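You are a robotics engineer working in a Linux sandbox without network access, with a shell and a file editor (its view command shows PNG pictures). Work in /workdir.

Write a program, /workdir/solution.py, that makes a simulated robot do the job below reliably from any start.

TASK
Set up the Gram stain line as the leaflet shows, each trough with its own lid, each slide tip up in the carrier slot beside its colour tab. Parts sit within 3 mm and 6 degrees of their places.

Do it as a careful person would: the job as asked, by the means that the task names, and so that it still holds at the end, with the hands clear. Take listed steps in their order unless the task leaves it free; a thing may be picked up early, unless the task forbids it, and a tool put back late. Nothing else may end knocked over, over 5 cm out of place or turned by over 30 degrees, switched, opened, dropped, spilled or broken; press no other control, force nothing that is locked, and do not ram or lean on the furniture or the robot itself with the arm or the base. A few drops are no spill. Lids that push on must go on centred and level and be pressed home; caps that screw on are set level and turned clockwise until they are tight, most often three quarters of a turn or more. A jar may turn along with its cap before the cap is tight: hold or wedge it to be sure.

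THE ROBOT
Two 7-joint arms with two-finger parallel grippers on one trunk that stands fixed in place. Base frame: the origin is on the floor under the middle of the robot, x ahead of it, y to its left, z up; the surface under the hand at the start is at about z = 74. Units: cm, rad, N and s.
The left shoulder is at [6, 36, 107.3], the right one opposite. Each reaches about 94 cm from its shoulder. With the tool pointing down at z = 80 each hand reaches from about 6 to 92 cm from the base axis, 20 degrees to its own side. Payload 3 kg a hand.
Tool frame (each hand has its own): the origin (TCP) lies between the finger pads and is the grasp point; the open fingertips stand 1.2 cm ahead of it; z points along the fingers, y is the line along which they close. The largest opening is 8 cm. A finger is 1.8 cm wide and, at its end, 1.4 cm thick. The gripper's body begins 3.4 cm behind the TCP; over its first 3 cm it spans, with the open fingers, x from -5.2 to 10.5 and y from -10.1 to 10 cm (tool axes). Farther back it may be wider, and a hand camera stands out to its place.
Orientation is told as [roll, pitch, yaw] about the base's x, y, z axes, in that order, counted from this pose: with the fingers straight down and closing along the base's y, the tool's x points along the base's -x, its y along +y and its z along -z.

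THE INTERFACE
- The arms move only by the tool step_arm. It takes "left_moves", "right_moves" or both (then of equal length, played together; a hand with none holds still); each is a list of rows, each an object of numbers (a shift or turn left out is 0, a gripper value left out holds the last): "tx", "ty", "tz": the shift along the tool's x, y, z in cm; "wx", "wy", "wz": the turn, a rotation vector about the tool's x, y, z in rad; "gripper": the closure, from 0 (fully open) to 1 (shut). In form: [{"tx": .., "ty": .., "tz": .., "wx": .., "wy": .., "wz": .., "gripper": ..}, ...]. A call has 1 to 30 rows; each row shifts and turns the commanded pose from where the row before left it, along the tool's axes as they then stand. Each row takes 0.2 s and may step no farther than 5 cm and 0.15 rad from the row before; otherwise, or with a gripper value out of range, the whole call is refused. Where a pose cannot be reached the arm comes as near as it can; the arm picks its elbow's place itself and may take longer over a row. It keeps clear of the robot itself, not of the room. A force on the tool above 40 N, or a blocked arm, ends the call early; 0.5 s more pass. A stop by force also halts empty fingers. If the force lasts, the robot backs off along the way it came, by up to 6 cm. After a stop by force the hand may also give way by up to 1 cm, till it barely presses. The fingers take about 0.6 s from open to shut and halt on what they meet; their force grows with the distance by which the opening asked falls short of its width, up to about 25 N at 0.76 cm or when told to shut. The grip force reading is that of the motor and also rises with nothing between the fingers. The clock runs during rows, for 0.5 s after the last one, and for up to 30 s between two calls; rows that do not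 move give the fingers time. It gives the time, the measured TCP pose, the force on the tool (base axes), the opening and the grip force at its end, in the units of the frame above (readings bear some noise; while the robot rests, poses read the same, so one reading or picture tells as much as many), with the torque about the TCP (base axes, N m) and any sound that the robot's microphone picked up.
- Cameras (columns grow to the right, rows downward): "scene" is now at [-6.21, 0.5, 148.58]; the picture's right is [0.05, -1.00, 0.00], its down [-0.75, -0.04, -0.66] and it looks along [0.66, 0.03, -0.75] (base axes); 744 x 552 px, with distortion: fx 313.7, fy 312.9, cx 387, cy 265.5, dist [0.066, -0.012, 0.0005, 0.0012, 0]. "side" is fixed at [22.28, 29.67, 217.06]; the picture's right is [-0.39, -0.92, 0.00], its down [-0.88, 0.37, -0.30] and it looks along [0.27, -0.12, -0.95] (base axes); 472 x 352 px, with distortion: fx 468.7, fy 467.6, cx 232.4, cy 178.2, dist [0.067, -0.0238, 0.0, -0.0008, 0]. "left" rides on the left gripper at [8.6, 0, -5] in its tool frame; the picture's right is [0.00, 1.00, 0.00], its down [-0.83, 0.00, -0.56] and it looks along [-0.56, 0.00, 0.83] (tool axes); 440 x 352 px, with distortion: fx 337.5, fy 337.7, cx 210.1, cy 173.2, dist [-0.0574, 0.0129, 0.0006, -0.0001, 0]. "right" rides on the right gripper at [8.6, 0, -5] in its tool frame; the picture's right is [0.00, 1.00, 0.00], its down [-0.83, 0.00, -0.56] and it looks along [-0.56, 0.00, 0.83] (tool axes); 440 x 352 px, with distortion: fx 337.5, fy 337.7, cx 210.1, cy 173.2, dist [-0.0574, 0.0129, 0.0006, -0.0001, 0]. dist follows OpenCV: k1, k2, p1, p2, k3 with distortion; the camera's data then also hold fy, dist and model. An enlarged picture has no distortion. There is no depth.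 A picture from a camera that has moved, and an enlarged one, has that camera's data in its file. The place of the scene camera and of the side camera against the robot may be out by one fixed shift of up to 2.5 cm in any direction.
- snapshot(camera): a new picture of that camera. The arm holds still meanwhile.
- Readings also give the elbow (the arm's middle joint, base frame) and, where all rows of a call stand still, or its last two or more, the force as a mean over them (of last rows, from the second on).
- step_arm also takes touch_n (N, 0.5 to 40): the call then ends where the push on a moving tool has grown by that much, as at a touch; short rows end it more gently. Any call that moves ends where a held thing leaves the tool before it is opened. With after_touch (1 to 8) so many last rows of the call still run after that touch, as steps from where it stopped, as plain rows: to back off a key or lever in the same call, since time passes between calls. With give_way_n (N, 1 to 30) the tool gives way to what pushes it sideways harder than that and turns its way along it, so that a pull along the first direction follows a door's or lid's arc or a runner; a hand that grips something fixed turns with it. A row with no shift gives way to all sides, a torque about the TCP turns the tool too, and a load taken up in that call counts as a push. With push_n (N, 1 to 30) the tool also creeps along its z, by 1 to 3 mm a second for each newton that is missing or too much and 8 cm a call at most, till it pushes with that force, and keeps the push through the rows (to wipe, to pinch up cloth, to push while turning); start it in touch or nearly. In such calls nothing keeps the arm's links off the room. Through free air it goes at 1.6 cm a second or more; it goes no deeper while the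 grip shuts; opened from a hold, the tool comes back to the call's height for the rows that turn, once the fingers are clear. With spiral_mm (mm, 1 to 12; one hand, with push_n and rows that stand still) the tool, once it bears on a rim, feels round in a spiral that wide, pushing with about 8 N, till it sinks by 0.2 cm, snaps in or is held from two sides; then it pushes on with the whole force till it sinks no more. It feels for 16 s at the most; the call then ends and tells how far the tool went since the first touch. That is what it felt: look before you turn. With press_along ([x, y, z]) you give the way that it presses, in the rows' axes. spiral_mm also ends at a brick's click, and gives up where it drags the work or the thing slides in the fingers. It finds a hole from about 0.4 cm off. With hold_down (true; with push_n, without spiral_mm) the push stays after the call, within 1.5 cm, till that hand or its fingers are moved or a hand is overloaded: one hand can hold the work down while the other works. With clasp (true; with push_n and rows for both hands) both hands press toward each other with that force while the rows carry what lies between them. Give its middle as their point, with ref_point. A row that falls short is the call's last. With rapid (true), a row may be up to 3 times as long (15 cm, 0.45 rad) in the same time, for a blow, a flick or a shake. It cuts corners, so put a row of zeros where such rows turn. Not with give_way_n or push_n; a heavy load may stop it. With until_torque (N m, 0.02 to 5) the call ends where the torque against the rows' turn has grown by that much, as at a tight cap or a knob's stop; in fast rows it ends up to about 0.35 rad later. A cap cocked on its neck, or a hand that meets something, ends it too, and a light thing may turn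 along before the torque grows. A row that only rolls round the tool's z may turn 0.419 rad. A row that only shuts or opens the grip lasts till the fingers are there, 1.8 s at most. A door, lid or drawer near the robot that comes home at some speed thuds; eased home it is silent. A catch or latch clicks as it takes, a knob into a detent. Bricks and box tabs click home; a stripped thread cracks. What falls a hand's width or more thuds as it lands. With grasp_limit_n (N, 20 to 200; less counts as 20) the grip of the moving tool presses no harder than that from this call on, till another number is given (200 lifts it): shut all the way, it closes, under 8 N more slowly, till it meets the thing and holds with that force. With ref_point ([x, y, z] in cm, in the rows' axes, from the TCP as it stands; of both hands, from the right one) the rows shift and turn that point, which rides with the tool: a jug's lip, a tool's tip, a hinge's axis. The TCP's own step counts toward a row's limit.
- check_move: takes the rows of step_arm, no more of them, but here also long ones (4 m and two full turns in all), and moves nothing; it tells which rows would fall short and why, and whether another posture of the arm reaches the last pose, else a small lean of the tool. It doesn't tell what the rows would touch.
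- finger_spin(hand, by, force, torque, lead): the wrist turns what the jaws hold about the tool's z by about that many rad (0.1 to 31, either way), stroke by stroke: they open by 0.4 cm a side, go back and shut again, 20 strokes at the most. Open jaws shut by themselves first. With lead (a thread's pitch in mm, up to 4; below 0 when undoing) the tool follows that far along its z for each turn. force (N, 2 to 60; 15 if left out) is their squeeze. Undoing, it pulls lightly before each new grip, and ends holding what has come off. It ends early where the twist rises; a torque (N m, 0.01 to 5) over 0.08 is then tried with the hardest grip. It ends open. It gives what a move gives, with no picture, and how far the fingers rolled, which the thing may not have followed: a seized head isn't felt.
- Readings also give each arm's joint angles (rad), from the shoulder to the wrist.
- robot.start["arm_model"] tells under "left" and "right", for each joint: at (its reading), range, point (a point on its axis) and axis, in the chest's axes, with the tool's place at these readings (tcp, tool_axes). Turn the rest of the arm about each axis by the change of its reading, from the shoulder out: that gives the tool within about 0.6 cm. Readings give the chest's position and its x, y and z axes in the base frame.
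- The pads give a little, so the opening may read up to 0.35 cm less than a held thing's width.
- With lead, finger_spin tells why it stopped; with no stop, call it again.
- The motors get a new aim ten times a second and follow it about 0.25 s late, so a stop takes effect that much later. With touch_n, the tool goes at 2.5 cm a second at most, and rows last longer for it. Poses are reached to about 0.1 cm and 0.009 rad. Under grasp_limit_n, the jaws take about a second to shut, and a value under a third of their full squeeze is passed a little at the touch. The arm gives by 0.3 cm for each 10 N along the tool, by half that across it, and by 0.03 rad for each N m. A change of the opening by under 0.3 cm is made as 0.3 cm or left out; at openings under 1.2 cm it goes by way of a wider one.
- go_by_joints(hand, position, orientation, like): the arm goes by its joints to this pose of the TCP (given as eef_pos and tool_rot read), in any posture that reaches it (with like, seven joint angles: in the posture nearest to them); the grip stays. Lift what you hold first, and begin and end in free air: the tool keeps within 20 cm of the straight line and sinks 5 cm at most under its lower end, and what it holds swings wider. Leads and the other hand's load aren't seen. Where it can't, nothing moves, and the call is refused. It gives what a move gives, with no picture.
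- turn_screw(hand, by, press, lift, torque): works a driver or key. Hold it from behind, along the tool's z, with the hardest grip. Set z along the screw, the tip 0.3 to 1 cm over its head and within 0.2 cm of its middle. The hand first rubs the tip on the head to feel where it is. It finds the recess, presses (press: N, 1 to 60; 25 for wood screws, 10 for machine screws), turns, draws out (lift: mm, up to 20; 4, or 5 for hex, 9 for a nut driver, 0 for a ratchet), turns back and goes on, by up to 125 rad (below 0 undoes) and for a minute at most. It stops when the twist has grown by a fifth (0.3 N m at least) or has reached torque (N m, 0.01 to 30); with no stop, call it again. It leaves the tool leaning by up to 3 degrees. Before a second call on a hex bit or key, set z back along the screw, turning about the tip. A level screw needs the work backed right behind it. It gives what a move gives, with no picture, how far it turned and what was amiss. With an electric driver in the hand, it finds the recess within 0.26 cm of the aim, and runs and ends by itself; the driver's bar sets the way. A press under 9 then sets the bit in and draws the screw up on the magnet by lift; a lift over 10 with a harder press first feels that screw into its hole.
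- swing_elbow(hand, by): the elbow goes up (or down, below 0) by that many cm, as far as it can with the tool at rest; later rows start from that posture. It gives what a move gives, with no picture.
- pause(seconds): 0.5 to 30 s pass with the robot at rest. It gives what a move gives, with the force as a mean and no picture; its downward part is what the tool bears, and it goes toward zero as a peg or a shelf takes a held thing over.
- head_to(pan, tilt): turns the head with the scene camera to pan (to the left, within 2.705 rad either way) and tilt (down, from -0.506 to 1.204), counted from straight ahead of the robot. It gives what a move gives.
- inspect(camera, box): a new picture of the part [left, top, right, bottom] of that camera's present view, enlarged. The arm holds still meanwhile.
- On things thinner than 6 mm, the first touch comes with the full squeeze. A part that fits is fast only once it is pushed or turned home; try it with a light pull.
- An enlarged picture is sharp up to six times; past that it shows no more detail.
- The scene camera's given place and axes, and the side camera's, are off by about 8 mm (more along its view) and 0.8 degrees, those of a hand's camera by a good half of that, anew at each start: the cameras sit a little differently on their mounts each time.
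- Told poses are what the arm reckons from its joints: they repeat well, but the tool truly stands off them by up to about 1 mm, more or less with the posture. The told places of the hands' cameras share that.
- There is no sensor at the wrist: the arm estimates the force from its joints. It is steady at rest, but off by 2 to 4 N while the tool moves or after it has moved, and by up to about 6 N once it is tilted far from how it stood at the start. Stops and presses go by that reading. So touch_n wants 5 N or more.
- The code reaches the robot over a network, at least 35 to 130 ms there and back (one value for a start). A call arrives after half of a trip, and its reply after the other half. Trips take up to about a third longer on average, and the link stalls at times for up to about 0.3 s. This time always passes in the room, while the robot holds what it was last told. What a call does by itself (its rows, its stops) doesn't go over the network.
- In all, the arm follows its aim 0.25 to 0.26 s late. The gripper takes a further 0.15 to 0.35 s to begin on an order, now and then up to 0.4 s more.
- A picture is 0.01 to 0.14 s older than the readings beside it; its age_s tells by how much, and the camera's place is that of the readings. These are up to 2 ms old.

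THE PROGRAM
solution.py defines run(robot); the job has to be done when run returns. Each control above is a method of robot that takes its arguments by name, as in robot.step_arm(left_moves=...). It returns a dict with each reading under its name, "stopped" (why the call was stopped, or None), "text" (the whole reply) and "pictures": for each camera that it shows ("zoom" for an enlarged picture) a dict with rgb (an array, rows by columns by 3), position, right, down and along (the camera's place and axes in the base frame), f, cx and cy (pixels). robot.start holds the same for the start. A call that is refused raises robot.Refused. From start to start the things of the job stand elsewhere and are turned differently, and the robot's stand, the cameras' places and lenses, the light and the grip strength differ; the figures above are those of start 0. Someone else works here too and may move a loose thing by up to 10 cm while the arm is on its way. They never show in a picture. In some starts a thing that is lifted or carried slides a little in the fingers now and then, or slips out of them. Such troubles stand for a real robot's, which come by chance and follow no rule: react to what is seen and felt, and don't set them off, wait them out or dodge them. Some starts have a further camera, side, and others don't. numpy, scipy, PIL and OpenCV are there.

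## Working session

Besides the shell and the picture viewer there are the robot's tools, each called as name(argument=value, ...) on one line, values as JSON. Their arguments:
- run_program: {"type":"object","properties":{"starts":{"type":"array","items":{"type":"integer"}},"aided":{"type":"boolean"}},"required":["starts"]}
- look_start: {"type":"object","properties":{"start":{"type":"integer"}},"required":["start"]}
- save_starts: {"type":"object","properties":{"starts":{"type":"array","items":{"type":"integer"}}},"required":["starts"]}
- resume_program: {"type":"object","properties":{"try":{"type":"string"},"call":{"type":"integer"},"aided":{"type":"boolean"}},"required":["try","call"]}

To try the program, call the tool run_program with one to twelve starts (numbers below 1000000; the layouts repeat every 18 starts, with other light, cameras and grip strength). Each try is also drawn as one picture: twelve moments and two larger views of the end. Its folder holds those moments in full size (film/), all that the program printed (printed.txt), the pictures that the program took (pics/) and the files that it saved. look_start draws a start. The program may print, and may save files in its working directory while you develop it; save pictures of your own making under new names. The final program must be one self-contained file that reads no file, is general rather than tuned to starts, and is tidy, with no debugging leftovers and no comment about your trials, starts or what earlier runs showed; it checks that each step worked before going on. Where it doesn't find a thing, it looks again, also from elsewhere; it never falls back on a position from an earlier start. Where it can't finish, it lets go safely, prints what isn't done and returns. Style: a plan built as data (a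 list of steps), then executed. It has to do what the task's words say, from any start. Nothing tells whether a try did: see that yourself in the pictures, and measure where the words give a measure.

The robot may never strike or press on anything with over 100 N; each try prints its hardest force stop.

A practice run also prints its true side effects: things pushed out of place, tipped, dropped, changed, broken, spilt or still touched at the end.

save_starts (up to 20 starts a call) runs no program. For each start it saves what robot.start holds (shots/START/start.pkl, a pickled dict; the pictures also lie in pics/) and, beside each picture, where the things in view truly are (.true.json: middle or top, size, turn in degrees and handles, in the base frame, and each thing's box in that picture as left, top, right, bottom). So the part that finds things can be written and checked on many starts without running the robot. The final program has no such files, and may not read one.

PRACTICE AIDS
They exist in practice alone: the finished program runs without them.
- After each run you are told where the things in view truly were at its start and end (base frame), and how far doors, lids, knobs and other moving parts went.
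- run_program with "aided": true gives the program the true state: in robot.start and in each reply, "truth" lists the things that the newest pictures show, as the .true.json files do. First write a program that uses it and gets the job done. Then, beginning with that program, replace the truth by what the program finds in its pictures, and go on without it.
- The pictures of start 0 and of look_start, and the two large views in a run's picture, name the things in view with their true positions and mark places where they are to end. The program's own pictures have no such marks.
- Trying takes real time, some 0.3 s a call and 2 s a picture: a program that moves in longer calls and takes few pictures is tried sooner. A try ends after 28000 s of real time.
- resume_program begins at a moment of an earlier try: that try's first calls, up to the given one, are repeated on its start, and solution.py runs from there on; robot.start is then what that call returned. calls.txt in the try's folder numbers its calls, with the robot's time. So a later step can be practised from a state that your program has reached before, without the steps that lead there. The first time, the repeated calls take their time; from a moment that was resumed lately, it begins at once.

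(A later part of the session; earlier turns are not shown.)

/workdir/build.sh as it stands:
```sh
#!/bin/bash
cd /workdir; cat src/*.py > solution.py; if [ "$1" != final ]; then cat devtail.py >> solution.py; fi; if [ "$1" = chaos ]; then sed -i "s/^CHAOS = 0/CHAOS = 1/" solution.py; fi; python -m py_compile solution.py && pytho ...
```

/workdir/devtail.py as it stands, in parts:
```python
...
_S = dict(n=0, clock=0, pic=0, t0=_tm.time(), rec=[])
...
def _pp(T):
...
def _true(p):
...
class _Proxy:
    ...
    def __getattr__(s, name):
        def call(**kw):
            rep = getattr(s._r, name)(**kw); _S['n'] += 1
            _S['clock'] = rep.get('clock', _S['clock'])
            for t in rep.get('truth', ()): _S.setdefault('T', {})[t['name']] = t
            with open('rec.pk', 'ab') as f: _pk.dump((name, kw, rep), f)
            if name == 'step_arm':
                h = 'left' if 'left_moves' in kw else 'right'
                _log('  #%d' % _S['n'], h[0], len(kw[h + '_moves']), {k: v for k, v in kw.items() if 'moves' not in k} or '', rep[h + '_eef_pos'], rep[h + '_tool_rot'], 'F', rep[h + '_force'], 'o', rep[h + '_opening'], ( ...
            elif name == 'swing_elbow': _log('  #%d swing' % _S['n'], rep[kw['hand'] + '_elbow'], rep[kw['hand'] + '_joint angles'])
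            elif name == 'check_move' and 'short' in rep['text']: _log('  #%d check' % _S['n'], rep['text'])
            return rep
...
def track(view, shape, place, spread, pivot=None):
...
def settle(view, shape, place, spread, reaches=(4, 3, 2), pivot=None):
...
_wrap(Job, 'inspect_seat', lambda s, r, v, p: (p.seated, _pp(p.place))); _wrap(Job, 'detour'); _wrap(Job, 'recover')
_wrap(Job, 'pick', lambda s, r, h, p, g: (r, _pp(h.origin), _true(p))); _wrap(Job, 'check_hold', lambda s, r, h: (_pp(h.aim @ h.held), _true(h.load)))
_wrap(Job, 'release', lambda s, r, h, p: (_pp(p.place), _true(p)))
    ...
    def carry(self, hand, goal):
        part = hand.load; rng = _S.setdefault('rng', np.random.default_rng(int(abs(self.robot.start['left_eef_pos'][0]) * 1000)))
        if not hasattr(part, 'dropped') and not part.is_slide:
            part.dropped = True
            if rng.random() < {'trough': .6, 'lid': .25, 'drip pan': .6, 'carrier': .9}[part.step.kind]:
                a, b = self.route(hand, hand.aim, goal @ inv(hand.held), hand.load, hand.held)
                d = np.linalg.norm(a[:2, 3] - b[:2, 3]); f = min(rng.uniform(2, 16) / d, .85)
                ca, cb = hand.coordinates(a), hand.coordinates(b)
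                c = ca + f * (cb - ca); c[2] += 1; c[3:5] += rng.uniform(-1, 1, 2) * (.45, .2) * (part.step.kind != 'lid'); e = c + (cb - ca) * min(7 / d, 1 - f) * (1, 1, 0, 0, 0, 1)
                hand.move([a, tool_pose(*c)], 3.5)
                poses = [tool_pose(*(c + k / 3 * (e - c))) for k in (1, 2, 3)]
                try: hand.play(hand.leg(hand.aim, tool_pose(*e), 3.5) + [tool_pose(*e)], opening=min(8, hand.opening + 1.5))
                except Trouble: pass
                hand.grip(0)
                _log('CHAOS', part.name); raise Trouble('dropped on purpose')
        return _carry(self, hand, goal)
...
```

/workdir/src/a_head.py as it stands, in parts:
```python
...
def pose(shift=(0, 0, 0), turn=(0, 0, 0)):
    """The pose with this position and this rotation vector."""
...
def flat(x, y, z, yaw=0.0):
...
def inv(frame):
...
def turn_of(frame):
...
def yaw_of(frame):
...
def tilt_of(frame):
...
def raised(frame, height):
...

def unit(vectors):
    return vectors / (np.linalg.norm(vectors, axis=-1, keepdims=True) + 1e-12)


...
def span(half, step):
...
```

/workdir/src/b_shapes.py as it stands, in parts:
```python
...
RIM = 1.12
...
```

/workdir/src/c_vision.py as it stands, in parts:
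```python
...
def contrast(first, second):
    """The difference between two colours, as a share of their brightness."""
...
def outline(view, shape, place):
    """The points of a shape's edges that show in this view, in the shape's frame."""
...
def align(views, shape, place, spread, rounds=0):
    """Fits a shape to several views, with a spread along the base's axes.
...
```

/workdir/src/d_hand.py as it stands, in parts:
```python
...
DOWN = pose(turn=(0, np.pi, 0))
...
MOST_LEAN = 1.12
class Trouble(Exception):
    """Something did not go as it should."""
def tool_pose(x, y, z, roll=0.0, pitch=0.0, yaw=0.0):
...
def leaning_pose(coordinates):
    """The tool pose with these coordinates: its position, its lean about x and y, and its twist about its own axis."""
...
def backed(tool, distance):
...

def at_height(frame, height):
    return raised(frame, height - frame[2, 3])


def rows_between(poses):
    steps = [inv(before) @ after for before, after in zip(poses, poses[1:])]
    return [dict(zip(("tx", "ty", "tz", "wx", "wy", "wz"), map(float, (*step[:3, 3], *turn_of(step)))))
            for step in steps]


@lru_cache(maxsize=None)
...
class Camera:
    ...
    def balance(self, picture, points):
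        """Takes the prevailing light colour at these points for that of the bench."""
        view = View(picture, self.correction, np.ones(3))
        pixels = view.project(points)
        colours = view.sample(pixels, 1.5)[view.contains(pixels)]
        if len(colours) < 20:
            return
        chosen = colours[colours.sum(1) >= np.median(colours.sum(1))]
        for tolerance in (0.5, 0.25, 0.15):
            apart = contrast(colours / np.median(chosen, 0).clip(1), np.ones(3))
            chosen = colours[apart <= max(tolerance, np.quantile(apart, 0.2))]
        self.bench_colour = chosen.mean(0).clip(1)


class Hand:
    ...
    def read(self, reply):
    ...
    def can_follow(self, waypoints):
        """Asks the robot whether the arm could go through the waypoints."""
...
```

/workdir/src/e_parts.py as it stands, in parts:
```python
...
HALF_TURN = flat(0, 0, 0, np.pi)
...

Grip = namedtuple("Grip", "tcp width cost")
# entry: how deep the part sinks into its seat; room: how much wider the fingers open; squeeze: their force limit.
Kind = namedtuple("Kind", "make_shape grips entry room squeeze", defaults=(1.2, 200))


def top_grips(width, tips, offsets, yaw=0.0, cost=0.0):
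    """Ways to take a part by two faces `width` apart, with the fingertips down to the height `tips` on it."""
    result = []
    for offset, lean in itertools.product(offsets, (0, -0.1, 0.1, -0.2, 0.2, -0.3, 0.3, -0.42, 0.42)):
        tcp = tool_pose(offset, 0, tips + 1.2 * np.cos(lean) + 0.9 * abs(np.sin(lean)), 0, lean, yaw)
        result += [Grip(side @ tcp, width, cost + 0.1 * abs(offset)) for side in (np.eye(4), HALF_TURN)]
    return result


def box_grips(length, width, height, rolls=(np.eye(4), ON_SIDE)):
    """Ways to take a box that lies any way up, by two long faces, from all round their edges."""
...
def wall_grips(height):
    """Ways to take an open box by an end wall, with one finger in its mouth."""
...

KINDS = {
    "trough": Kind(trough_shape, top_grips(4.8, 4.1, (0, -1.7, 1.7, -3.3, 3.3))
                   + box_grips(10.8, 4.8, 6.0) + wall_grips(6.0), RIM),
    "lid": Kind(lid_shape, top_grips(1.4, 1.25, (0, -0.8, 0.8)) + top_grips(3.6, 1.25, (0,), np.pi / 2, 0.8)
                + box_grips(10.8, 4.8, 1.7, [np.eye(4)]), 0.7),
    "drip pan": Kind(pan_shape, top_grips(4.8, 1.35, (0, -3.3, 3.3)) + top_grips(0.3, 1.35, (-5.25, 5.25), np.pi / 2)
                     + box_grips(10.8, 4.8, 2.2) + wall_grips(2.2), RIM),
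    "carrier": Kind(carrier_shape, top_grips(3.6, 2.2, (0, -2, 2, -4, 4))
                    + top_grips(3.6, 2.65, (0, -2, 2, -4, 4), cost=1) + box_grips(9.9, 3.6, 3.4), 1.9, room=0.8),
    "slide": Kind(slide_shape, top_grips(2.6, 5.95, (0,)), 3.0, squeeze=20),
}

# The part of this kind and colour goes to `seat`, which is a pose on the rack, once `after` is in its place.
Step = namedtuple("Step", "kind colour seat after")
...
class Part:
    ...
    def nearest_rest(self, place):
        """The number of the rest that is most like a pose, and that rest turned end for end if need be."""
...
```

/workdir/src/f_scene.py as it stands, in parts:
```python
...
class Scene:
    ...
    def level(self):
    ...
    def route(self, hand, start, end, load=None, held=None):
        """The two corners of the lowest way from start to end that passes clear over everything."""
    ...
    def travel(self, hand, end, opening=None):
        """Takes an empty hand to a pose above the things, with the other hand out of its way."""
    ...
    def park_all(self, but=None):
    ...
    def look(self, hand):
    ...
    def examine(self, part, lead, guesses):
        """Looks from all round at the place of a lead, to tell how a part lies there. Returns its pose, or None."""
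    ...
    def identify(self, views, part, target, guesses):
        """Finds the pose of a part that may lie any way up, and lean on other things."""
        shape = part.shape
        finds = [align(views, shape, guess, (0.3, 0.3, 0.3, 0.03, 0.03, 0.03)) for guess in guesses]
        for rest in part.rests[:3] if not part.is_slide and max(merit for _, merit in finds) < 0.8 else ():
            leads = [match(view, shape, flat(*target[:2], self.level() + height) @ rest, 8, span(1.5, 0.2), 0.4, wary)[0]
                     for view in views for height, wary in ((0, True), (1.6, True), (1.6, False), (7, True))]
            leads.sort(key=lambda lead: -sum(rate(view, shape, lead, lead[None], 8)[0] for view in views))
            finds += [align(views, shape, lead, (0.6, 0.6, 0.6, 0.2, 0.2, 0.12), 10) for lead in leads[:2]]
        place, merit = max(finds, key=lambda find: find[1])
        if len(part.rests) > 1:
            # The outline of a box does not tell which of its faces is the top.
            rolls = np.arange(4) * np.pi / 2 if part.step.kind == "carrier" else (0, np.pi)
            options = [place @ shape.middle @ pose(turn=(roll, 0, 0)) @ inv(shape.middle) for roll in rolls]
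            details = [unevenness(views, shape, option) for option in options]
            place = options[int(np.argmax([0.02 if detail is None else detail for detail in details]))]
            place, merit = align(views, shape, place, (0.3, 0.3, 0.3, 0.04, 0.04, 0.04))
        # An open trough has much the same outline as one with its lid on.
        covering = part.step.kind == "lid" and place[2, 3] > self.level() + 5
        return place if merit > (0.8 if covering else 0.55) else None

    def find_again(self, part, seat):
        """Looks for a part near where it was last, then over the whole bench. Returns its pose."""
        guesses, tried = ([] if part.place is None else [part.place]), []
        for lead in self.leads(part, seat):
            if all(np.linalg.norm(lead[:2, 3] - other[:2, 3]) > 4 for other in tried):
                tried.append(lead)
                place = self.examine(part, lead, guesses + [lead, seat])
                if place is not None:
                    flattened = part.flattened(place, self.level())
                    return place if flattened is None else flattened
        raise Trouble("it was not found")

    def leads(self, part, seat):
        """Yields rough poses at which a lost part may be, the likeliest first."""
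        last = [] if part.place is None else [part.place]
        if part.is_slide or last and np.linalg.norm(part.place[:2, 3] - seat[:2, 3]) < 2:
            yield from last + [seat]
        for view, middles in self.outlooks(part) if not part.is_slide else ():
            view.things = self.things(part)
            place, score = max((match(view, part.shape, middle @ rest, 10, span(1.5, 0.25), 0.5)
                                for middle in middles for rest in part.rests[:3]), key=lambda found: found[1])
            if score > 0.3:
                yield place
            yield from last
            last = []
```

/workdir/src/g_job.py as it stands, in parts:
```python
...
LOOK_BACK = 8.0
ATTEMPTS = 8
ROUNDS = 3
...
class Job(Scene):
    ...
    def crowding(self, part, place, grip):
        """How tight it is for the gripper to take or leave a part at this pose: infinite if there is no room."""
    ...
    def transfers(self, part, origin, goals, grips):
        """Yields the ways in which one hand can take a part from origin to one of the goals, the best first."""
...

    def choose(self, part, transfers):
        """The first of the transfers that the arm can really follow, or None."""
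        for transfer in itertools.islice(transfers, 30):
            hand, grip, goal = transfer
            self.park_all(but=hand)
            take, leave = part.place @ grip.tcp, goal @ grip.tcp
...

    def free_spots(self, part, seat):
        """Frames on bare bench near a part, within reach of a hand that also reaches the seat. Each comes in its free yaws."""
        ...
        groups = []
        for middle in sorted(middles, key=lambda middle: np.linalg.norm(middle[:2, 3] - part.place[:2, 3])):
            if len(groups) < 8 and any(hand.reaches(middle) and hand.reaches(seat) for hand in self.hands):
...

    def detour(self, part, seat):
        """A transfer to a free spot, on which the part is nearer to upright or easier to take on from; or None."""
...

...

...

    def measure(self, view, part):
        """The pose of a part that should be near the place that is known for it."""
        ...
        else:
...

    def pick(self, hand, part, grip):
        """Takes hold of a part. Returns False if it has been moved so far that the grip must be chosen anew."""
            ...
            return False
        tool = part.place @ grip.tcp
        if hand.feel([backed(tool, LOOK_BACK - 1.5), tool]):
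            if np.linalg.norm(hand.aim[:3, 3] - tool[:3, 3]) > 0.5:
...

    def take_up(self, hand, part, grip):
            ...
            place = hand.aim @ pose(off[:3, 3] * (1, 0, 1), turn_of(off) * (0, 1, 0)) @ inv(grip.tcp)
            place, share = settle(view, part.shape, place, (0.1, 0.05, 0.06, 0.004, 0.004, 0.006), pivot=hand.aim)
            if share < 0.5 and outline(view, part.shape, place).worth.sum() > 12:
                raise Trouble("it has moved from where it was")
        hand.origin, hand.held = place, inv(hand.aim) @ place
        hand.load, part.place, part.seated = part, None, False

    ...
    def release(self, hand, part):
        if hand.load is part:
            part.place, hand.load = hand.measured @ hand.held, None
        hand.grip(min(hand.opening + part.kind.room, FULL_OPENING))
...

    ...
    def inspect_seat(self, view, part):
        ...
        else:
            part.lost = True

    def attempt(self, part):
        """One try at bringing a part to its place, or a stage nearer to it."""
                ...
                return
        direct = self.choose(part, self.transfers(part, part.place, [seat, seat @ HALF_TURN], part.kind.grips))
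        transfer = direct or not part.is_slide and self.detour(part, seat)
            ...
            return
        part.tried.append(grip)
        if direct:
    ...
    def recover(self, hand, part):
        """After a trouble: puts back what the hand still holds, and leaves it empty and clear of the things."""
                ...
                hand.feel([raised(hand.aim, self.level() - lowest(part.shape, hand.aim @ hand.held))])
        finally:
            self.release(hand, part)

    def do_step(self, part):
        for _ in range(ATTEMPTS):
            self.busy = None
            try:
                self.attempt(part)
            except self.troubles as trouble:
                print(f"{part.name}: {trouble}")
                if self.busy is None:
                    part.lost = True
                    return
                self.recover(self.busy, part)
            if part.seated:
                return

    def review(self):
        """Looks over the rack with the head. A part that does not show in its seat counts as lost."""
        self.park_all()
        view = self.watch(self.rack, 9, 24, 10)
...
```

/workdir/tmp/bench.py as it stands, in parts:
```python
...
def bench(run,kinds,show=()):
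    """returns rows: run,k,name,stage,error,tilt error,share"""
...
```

```bash
cd /workdir && python - <<'E'
p='src/f_scene.py'; s=open(p).read()
s=s.replace('''            place, merit = align(views, shape, place, (0.3, 0.3, 0.3, 0.04, 0.04, 0.04))
''','''        for _ in range(2):
            place, merit = align(views, shape, place, (0.3, 0.3, 0.3, 0.06, 0.06, 0.06))
''')
old=s[s.index('    def find_again(self'):s.index('    def leads(self')]
new='''    def find_again(self, part, seat):
        """Looks for a part near where it was last, then over the whole bench. Returns its pose."""
        tried = []
        for lead in self.leads(part, seat):
            if all(apart(lead, other) > 4 for other in tried):
                tried.append(lead)
                guesses = [guess for guess in (lead, part.place, seat) if guess is not None and apart(lead, guess) < 6]
                place = self.examine(part, lead, guesses)
                if place is not None:
                    flattened = part.flattened(place, self.level())
                    return place if flattened is None else flattened
        raise Trouble("it was not found")

'''
s=s.replace(old,new)
s=s.replace("if part.is_slide or last and np.linalg.norm(part.place[:2, 3] - seat[:2, 3]) < 2:","if part.is_slide or last and apart(part.place, seat) < 2:")
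open(p,'w').write(s)
p='src/a_head.py'; s=open(p).read()
s=s.replace('''def unit(vectors):''','''def at_height(frame, height):
    return raised(frame, height - frame[2, 3])


def apart(first, second):
    """The level distance between two poses."""
    return float(np.linalg.norm(first[:2, 3] - second[:2, 3]))


def unit(vectors):''')
open(p,'w').write(s)
p='src/d_hand.py'; s=open(p).read()
s=s.replace('''def at_height(frame, height):
    return raised(frame, height - frame[2, 3])


''','')
s=s.replace("apart = contrast(colours","off = contrast(colours").replace("colours[apart <= max(tolerance, np.quantile(apart, 0.2))]","colours[off <= max(tolerance, np.quantile(off, 0.2))]")
open(p,'w').write(s)

p='src/e_parts.py'; s=open(p).read()
old=s[s.index('Grip = namedtuple'):s.index('def top_grips')]
new='''Grip = namedtuple("Grip", "tcp width cost")
# rescues: further grips, for a part that lies badly; entry: how deep the part sinks into its seat;
# room: how much wider than the part the fingers open; squeeze: their force limit.
Kind = namedtuple("Kind", "make_shape grips rescues entry room squeeze", defaults=(1.2, 200))


'''
s=s.replace(old,new)
old=s[s.index('KINDS = {'):s.index('# The part of this kind')]
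new='''KINDS = {
    "trough": Kind(trough_shape, top_grips(4.8, 4.1, (0, -1.7, 1.7, -3.3, 3.3)),
                   box_grips(10.8, 4.8, 6.0) + wall_grips(6.0), RIM),
    "lid": Kind(lid_shape, top_grips(1.4, 1.25, (0, -0.8, 0.8)) + top_grips(3.6, 1.25, (0,), np.pi / 2, 0.8),
                box_grips(10.8, 4.8, 1.7, [np.eye(4)]), 0.7),
    "drip pan": Kind(pan_shape, top_grips(4.8, 1.35, (0, -3.3, 3.3)) + top_grips(0.3, 1.35, (-5.25, 5.25), np.pi / 2),
                     box_grips(10.8, 4.8, 2.2) + wall_grips(2.2), RIM),
    "carrier": Kind(carrier_shape, top_grips(3.6, 2.2, (0, -2, 2, -4, 4)) + top_grips(3.6, 2.65, (0, -2, 2, -4, 4), cost=1),
                    box_grips(9.9, 3.6, 3.4), 1.9, room=0.8),
    "slide": Kind(slide_shape, top_grips(2.6, 5.95, (0,)), [], 3.0, squeeze=20),
}

'''
s=s.replace(old,new)
open(p,'w').write(s)

p='src/g_job.py'; s=open(p).read()
old=s[s.index('    def choose(self'):s.index('    def free_spots(self')]
new='''    def feasible(self, part, transfer):
        """Whether the arm can really follow a transfer, from where it is now."""
        hand, grip, goal = transfer
        take, leave = part.place @ grip.tcp, goal @ grip.tcp
        above = backed(take, LOOK_BACK)
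        approach = self.route(hand, hand.aim, above) + [above] if apart(hand.aim, above) > 2 else []
        return hand.can_follow(approach + [take] + self.route(hand, take, leave, part, inv(grip.tcp))
                               + [leave, backed(leave, LOOK_BACK)])

    def choose(self, part, transfers):
        """The first of the transfers that is feasible, or None."""
        for transfer in itertools.islice(transfers, 30):
            self.park_all(but=transfer.hand)
            if self.feasible(part, transfer):
                return transfer
        return None

'''
s=s.replace(old,new)
s=s.replace("key=lambda middle: np.linalg.norm(middle[:2, 3] - part.place[:2, 3])","key=lambda middle: apart(middle, part.place)")
old=s[s.index('    def detour(self'):s.index('    def measure(self')]
new='''    def detour(self, part, seat, every):
        """A transfer to a free spot, on which the part is nearer to upright or easier to take on from; or None."""
        grips = [grip for grip in every if tilt_of(part.place @ grip.tcp @ DOWN) < MOST_LEAN
                 and np.isfinite(self.crowding(part, part.place, grip))]
        spots = self.free_spots(part, seat) if grips else []
        for number, rest in enumerate(part.rests[:part.nearest_rest(part.place)[0] + 1]):
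            verdicts = {}

            def leads_on(transfer):
                if id(transfer.goal) not in verdicts:
                    spot = transfer.goal @ inv(rest)
                    onward = [spot @ flat(0, 0, 0, yaw) @ better for yaw in span(np.pi, np.pi / 2)[1:]
                              for better in part.rests[:number]] or [seat, seat @ HALF_TURN]
                    verdicts[id(transfer.goal)] = any(self.transfers(part, transfer.goal, onward, every))
                return verdicts[id(transfer.goal)]

            goals = [spot @ rest @ side for spot in spots for side in (np.eye(4), HALF_TURN)[:1 + bool(number)]]
            transfer = self.choose(part, filter(leads_on, self.transfers(part, part.place, goals, grips)))
            if transfer:
                return transfer
        return None

    def next_transfer(self, part, seat):
        """The transfer that takes a part to its seat or else on a detour, by an ordinary grip if that can be."""
        for grips in (part.kind.grips, part.kind.grips + part.kind.rescues):
            transfer = (self.choose(part, self.transfers(part, part.place, [seat, seat @ HALF_TURN], grips))
                        or not part.is_slide and self.detour(part, seat, grips))
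            if transfer:
                return transfer
        raise Trouble("no hand can take it to its place")

'''
s=s.replace(old,new)
old=s[s.index('    def pick(self'):s.index('        tool = part.place @ grip.tcp\n        if hand.feel')]
new='''    def pick(self, part, transfer):
        """Takes hold of a part. Returns False if the transfer must be chosen anew, as when the part has been moved."""
        hand, grip, _ = transfer
        self.travel(hand, backed(part.place @ grip.tcp, LOOK_BACK), grip.width + part.kind.room)
        if not self.feasible(part, transfer):
            part.tried += [grip] * 10
            return False
        expected, part.place = part.place, self.measure(self.look(hand), part)
        shift = inv(expected) @ part.place
        if np.linalg.norm(shift[:3, 3]) > 1.5 or np.linalg.norm(turn_of(shift)) > 0.12:
            return False
'''
s=s.replace(old,new)
old=s[s.index('            place, share = settle(view, part.shape, place, (0.1, 0.05'):s.index('        hand.origin, hand.held')]
new='''            if outline(view, part.shape, place).worth.sum() > 12:
                seen, share = settle(view, part.shape, place, (0.1, 0.05, 0.06, 0.004, 0.004, 0.006), pivot=hand.aim)
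                if share < 0.55:
                    seen, share = track(view, part.shape, place, (0.3, 0.08, 0.2, 0.02, 0.04, 0.02), hand.aim)
                if share < 0.5:
                    raise Trouble("it has moved from where it was")
                place = seen
'''
s=s.replace(old,new)
old=s[s.index('        direct = self.choose(part'):s.index('        part.tried.append(grip)')]
new='''        hand, grip, goal = transfer = self.next_transfer(part, seat)
        direct = apart(goal, seat) < 0.01
        self.busy = hand
        if not self.pick(part, transfer):
            return
'''
s=s.replace(old,new)
s=s.replace('''        finally:
            self.release(hand, part)
''','''        finally:
            fallen = hand.load is part and hand.opening <= 0.05
            self.release(hand, part)
            if fallen:
                part.place = flat(*part.place[:2, 3], self.level(), yaw_of(part.place))
''')
old=s[s.index('    def do_step(self'):s.index('    def review(self')]
new='''    def do_step(self, part):
        """Tries till the part is in its place, or till the same trouble has come for the third time."""
        troubles = Counter()
        for _ in range(ATTEMPTS):
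            self.busy = None
            try:
                self.attempt(part)
            except self.troubles as trouble:
                print(f"{part.name}: {trouble}")
                troubles[str(trouble)] += 1
                part.lost = True
                if self.busy is not None:
                    self.recover(self.busy, part)
            if part.seated or troubles and (self.busy is None or max(troubles.values()) == 3):
                return

'''
s=s.replace(old,new)
s=s.replace('''        part.lost = True
        try:
            if hand.load''','''        try:
            if hand.load''')
s=s.replace("ATTEMPTS = 8","ATTEMPTS = 10")
open(p,'w').write(s)
p='devtail.py'; s=open(p).read()
s=s.replace("lambda s, r, h, p, g: (r, _pp(h.origin), _true(p))","lambda s, r, p, t: (r, _pp(t.hand.origin), _true(p))")
s=s.replace("            _S['clock'] = rep.get('clock', _S['clock'])\n","            _S['clock'] = rep.get('clock', _S['clock'])\n            if _S['clock'] > 1500 or _tm.time() - _S['t0'] > 3000: raise SystemError('dev budget')\n")
s=s.replace("poses = [tool_pose(*(c + k / 3 * (e - c))) for k in (1, 2, 3)]\n                ","").replace("tool_pose(*c)","leaning_pose(c)").replace("tool_pose(*e)","leaning_pose(e)")
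open(p,'w').write(s)
E
cat tmp/plan.py; grep -n "kind.grips" tmp/*.py | head
```

```text
import sys; sys.path.insert(0,'/workdir')
from dev import *
setup(globals())
cal=pickle.load(open('/workdir/tmp/scal.pkl','rb'))
class Fake:
    def __init__(s,st): s.start=st
def world(s):
    C,col,R=cal[s]; v=View(start(s)['pictures']['scene'],C,col); T=truth(s)
    j=Job(Fake(start(s))); j.rack=R; j.stand=flat(R[0,3]+12.2,R[1,3]-1.15,74)
    L,sc=match(v,LEAFLET,flat(R[0,3]+24,R[1,3],74)@LEAFLET_LEAN,18,span(.4,.05),.8)
    L,sh=track(v,LEAFLET,L,(.8,.8,0,0,.02,.04),L@inv(LEAFLET_LEAN)); j.leaflet=L
    j.parts={(st.kind,st.colour):Part(st) for st in make_plan(TIP_COLOURS)}
    for (k,c),p in j.parts.items():
        n={'trough':c+' stain trough','lid':c+' trough lid','drip pan':'drip pan','carrier':'slide carrier','slide':c+'-tipped slide'}[k]; t=T[n]
        p.place=flat(*t['centre'][:2],74.8 if k=='slide' else 74,0 if k=='slide' else np.radians(t['yaw']+90))
    return j,(L[:2,3]-j.stand[:2,3]).round(0),round(yaw_of(L),2),round(sc,2),round(sh,2)
if __name__=='__main__':
  for s in map(int,sys.argv[1:]):
    j,*info=world(s); t0=time.time(); out=[]
    for p in j.parts.values():
        g=j.goal(p); t=next(j.transfers(p,p.place,[g,g@HALF_TURN],p.kind.grips),None)
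        if t is None: out.append('RELAY')
        else:
            e=Rotation.from_matrix((t.grip.tcp@DOWN)[:3,:3]).as_euler('xyz'); far=(t.goal@t.grip.tcp)[0,0]>.5
            out.append(t.hand.name[0].upper()+('%+.1f'%e[1] if abs(e[1])>.01 else '')+('@%.0f'%(t.goal@t.grip.tcp-t.goal)[0,3] if abs(t.grip.tcp[0,3])>.1 else '')+('x' if t.grip.width==3.6 and p.step.kind=='lid' else '')+('f' if far else ''))
        p.place=j.goal(p); p.seated=True
    print(s,*info,' '.join(out),'%.0fs'%(time.time()-t0))
tmp/bench.py:49:                tool=camera_pose(c['pic'])@inv(CAMERA_MOUNT); gr=min(part.kind.grips,key=lambda g:np.abs((part.place@g.tcp-tool)[:3]*[5,5,5,1]).sum()); j.take_up(hand,part,gr); pl=hand.origin
tmp/plan.py:21:        g=j.goal(p); t=next(j.transfers(p,p.place,[g,g@HALF_TURN],p.kind.grips),None)
```

```bash
cd /workdir && sed -i 's/^class Fake:/class Fake:\n    Refused=KeyError/' tmp/plan.py && (./py tmp/plan.py 0 1 2 3 4 5 6 7 8 > tmp/p1.txt & ./py tmp/plan.py 9 10 11 12 13 14 15 16 17 > tmp/p2.txt; wait); cut -d']' -f2 tmp/p1.txt tmp/p2.txt | cut -d' ' -f5-; ./py tmp/bench.py trough,lid,pan,carrier
```

```text
R-0.3@-3 L R L L R-0.1@-1 L L L+0.1@-5 L+0.1@4 L L L R L L 9s
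R@-2 L R L@-3 L R Lx R R-0.2@-5 R-0.3@-4 R R-0.2 R-0.2 R L-0.2 R-0.1 8s
R L R L L R L R L+0.1@-5 R-0.2@-4 R L-0.1 L R L R 9s
R L R@-2 L L R L-0.1x R@-1 L+0.1@-5 R+0.1@4 R R R R L R 14s
R R R L L R Lx R R-0.2@-5 R-0.2@-4 R R-0.1 R R L-0.1 R 12s
R@-2 L R L@-3 L-0.1@-1 R Lx R R-0.2@-5 R+0.3@4 R R-0.2 R-0.2 R L-0.2 R-0.1 7s
RELAY L R-0.1@-3 L L-0.3 R-0.4@-1 L+0.1x R L+0.1@-5 R-0.2@-4 L+0.4f L-0.2 L-0.2 R-0.2 L-0.1 L-0.3 9s
R L R L+0.1@3 L R@1 Lx R@1 L+0.1@-5 L-0.2@-4 R R R L L R 16s
R L R L+0.4@3 L R Lx R L+0.1@-5 L+0.2@4 R R R R R R 11s
R-0.3@-3 L@2 R L L L-0.1@-1 L R L+0.1@-5 R-0.2@-4 L L L R L L 10s
R L R L L R L@-1 R L+0.1@-5 R-0.2@-4 R R-0.1 R R L-0.1 R 9s
R L R L L R Lx R L+0.1@-5 R-0.3@-4 R L-0.1 L R L R 7s
R L R L L R L-0.1x R L+0.1@-5 R-0.2@-4 R R-0.1 R R L-0.1 R 11s
R@-2 L R L@-3 L R L@1 R R-0.2@-5 R-0.3@-4 R R-0.2 R-0.2 R L-0.2 R-0.1 9s
R-0.3@-3 L R L L R-0.1@-1 Lx R L+0.1@-5 R-0.2@-4 L L L R L L 13s
R L R L@2 L R L@-1 R L+0.1@-5 L+0.2@4 R R L R L R 10s
R R R L L R Lx R L+0.1@-5 R-0.2@-4 R R R R L R 10s
R-0.1@-3 L R L L R L R L+0.1@-5 R-0.2@-4 R L L R L L 10s
trough   hover n 60 xy 0.10 0.19 0.88 z -0.07 0.22 tilt 0.0 share 0.73 0.78 0.89 5:57
trough   grip  n 52 xy 0.10 0.17 0.20 z -0.08 0.26 tilt 0.7 share 0.63 0.73 0.80 
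trough   hold  n122 xy 0.10 0.16 0.22 z -0.09 0.44 tilt 4.9 share 0.67 0.81 0.88 1:121 1:123 1:125 1:135
trough   seat  n 47 xy 0.11 0.17 0.22 z -0.02 0.15 tilt 0.0 share 0.87 0.93 0.98 
lid      hover n 54 xy 0.10 0.18 0.31 z -0.07 0.20 tilt 0.2 share 0.78 0.92 0.99 11:167 8:108 8:155
lid      grip  n 54 xy 0.10 0.22 0.32 z -0.09 0.22 tilt 0.8 share 0.56 0.75 0.91 8:142
lid      hold  n121 xy 0.10 0.19 0.26 z -0.09 0.43 tilt 4.0 share 0.58 0.78 0.95 10:162 10:165 11:184 11:186 11:188 11:194
lid      seat  n 46 xy 0.12 0.20 0.36 z -0.02 0.15 tilt 0.0 share 0.80 0.90 1.00 8:152 8:166
drip pan hover n 34 xy 0.12 0.16 0.18 z -0.08 0.21 tilt 0.0 share 0.65 0.83 0.95 
drip pan grip  n 30 xy 0.15 0.22 0.24 z -0.07 0.22 tilt 0.3 share 0.69 0.74 0.85 
drip pan hold  n 81 xy 0.12 0.25 0.37 z -0.09 0.42 tilt 3.4 share 0.67 0.79 0.89 3:229 8:176 8:203 8:205 8:208 8:237 8:239 8:241 9:238
drip pan seat  n 11 xy 0.13 0.18 0.20 z -0.01 0.14 tilt 0.0 share 0.93 0.96 0.99 
carrier  hover n 16 xy 0.10 0.14 0.17 z -0.05 0.12 tilt 0.0 share 0.95 0.97 1.00 
carrier  grip  n 16 xy 0.11 0.15 0.16 z -0.06 0.12 tilt 0.7 share 0.88 0.92 0.99 
carrier  hold  n 24 xy 0.08 0.14 0.23 z -0.06 0.18 tilt 0.7 share 0.10 0.74 0.91 1:283(it is not se)
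carrier  seat  n 10 xy 0.13 0.15 0.18 z -0.12 0.24 tilt 0.0 share 0.91 0.92 0.95 
```

```bash
cd /workdir && ./py tmp/bench.py trough,carrier,lid 1:119,121,123,283 11:184 10:162 && grep -n -A3 "#11[6-9]\|#12[0-2]\|#28[0-2]" runs/009_start1/log.txt | grep -v "  fit" | cut -c1-220 | head -40
```

```text
140:200.6   #117 l 4  [62.28, -12.46, 81.4] [0.0, -0.041, -0.005] F [0.7, 1.0, -1.5] o 4.76   
141-200.6     track red [-0.00 -0.00 -0.00|-0.000 -0.006 0.000] 0.95
142-200.6 check_hold left ('[65.58 -12.51 76.42|-0.001 -0.008 -0.004]', 'TRUE [65.6, -12.5, 79.3] yaw -90.0 tilt 2 z [76.1, 82.5]') (0.1s)
144:203.3   #119 l 11 {'touch_n': 7.0} [62.19, -12.39, 80.52] [0.0, -0.036, 0.005] F [0.0, -0.2, -1.7] o 4.76 the force on the tool changed by  
145:212.5   #120 l 2 {'push_n': 10, 'spiral_mm': 5, 'press_along': [0.03599222450386936, 6.776263578034403e-20, 0.9993520699809768]} [61.87, -12.28, 79.97] [-0.016, -0.084, 0.0] F [2.6, -1.5, -1.5] o 4.76 it sank and bea
146-212.5     track red [-0.03 -0.00 0.02|0.000 -0.045 -0.000] 0.93
147-212.5 check_hold left ('[65.61 -12.44 75.31|-0.017 -0.097 0.001]', 'TRUE [65.4, -12.4, 78.3] yaw -90.0 tilt 8 z [74.5, 82.0]') (0.1s)
148:214.2   #122 l 5  [61.85, -12.21, 81.53] [-0.016, -0.084, 0.0] F [1.5, 0.5, -4.3] o 4.76   
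149-214.2     track red [0.01 0.00 -0.00|0.000 -0.011 -0.001] 0.97
150-214.2 check_hold left ('[65.61 -12.37 76.91|-0.017 -0.107 0.003]', 'TRUE [65.3, -12.3, 79.8] yaw -90.0 tilt 8 z [76.1, 83.6]') (0.1s)
--
387:518.4   #281 r 23  [52.54, -20.34, 87.74] [-0.005, -0.302, 1.841] F [0.0, 1.9, 0.3] o 1.32 the held thing left the tool; th  
388:519.7   #282 r 4  [52.51, -20.26, 87.65] [-0.003, -0.297, 1.874] F [0.1, 1.3, 1.8] o 0.0   
389-519.7     track black [-0.05 -0.00 -0.03|0.000 -0.004 0.000] 0.06
390-519.7     track black [-0.05 -0.00 -0.02|0.000 -0.006 -0.000] 0.06
391-521.6   #284 r 1  [52.51, -20.25, 87.64] [-0.003, -0.297, 1.874] F [0.3, 1.4, 1.9] o 0.8   
```

View /workdir/tmp/m0.png

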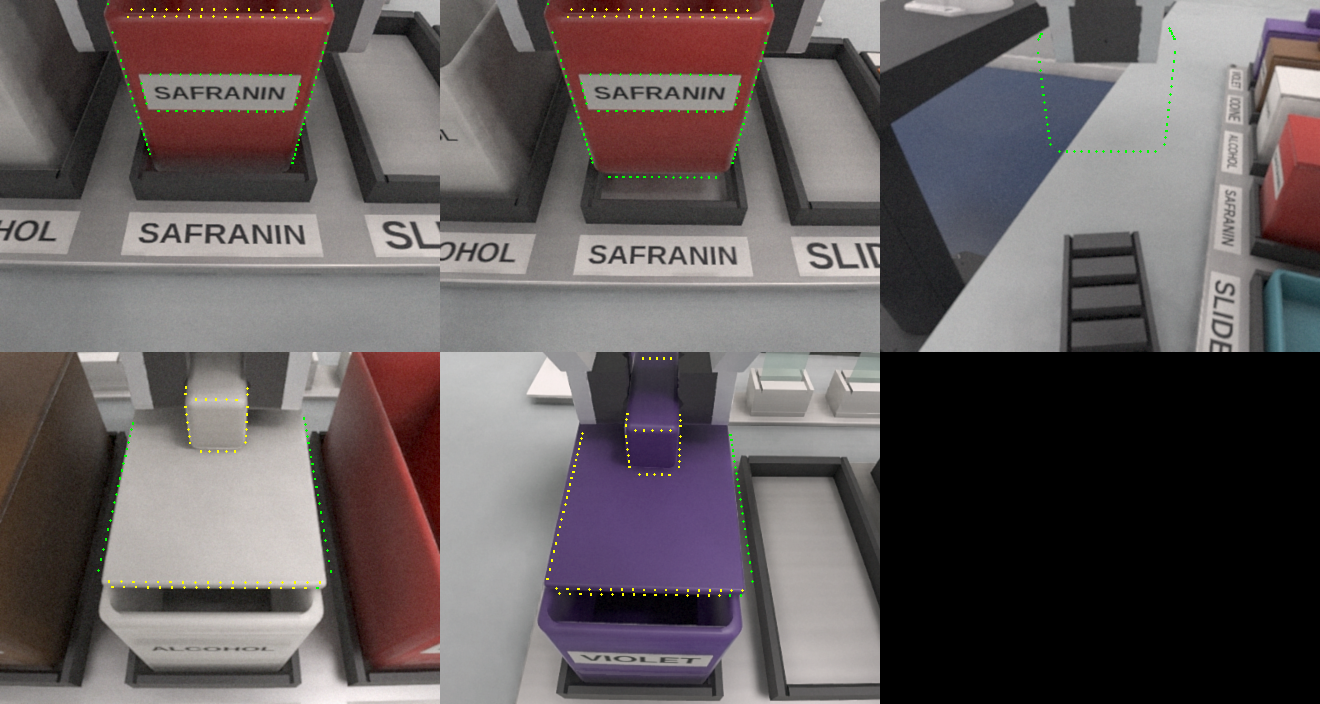

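```bash
cd /workdir && ./build.sh && rm -rf tmp/src_v3 && cp -r src tmp/src_v3 && xargs rm -f < tmp/dups.txt
```

```text
(no output)
```

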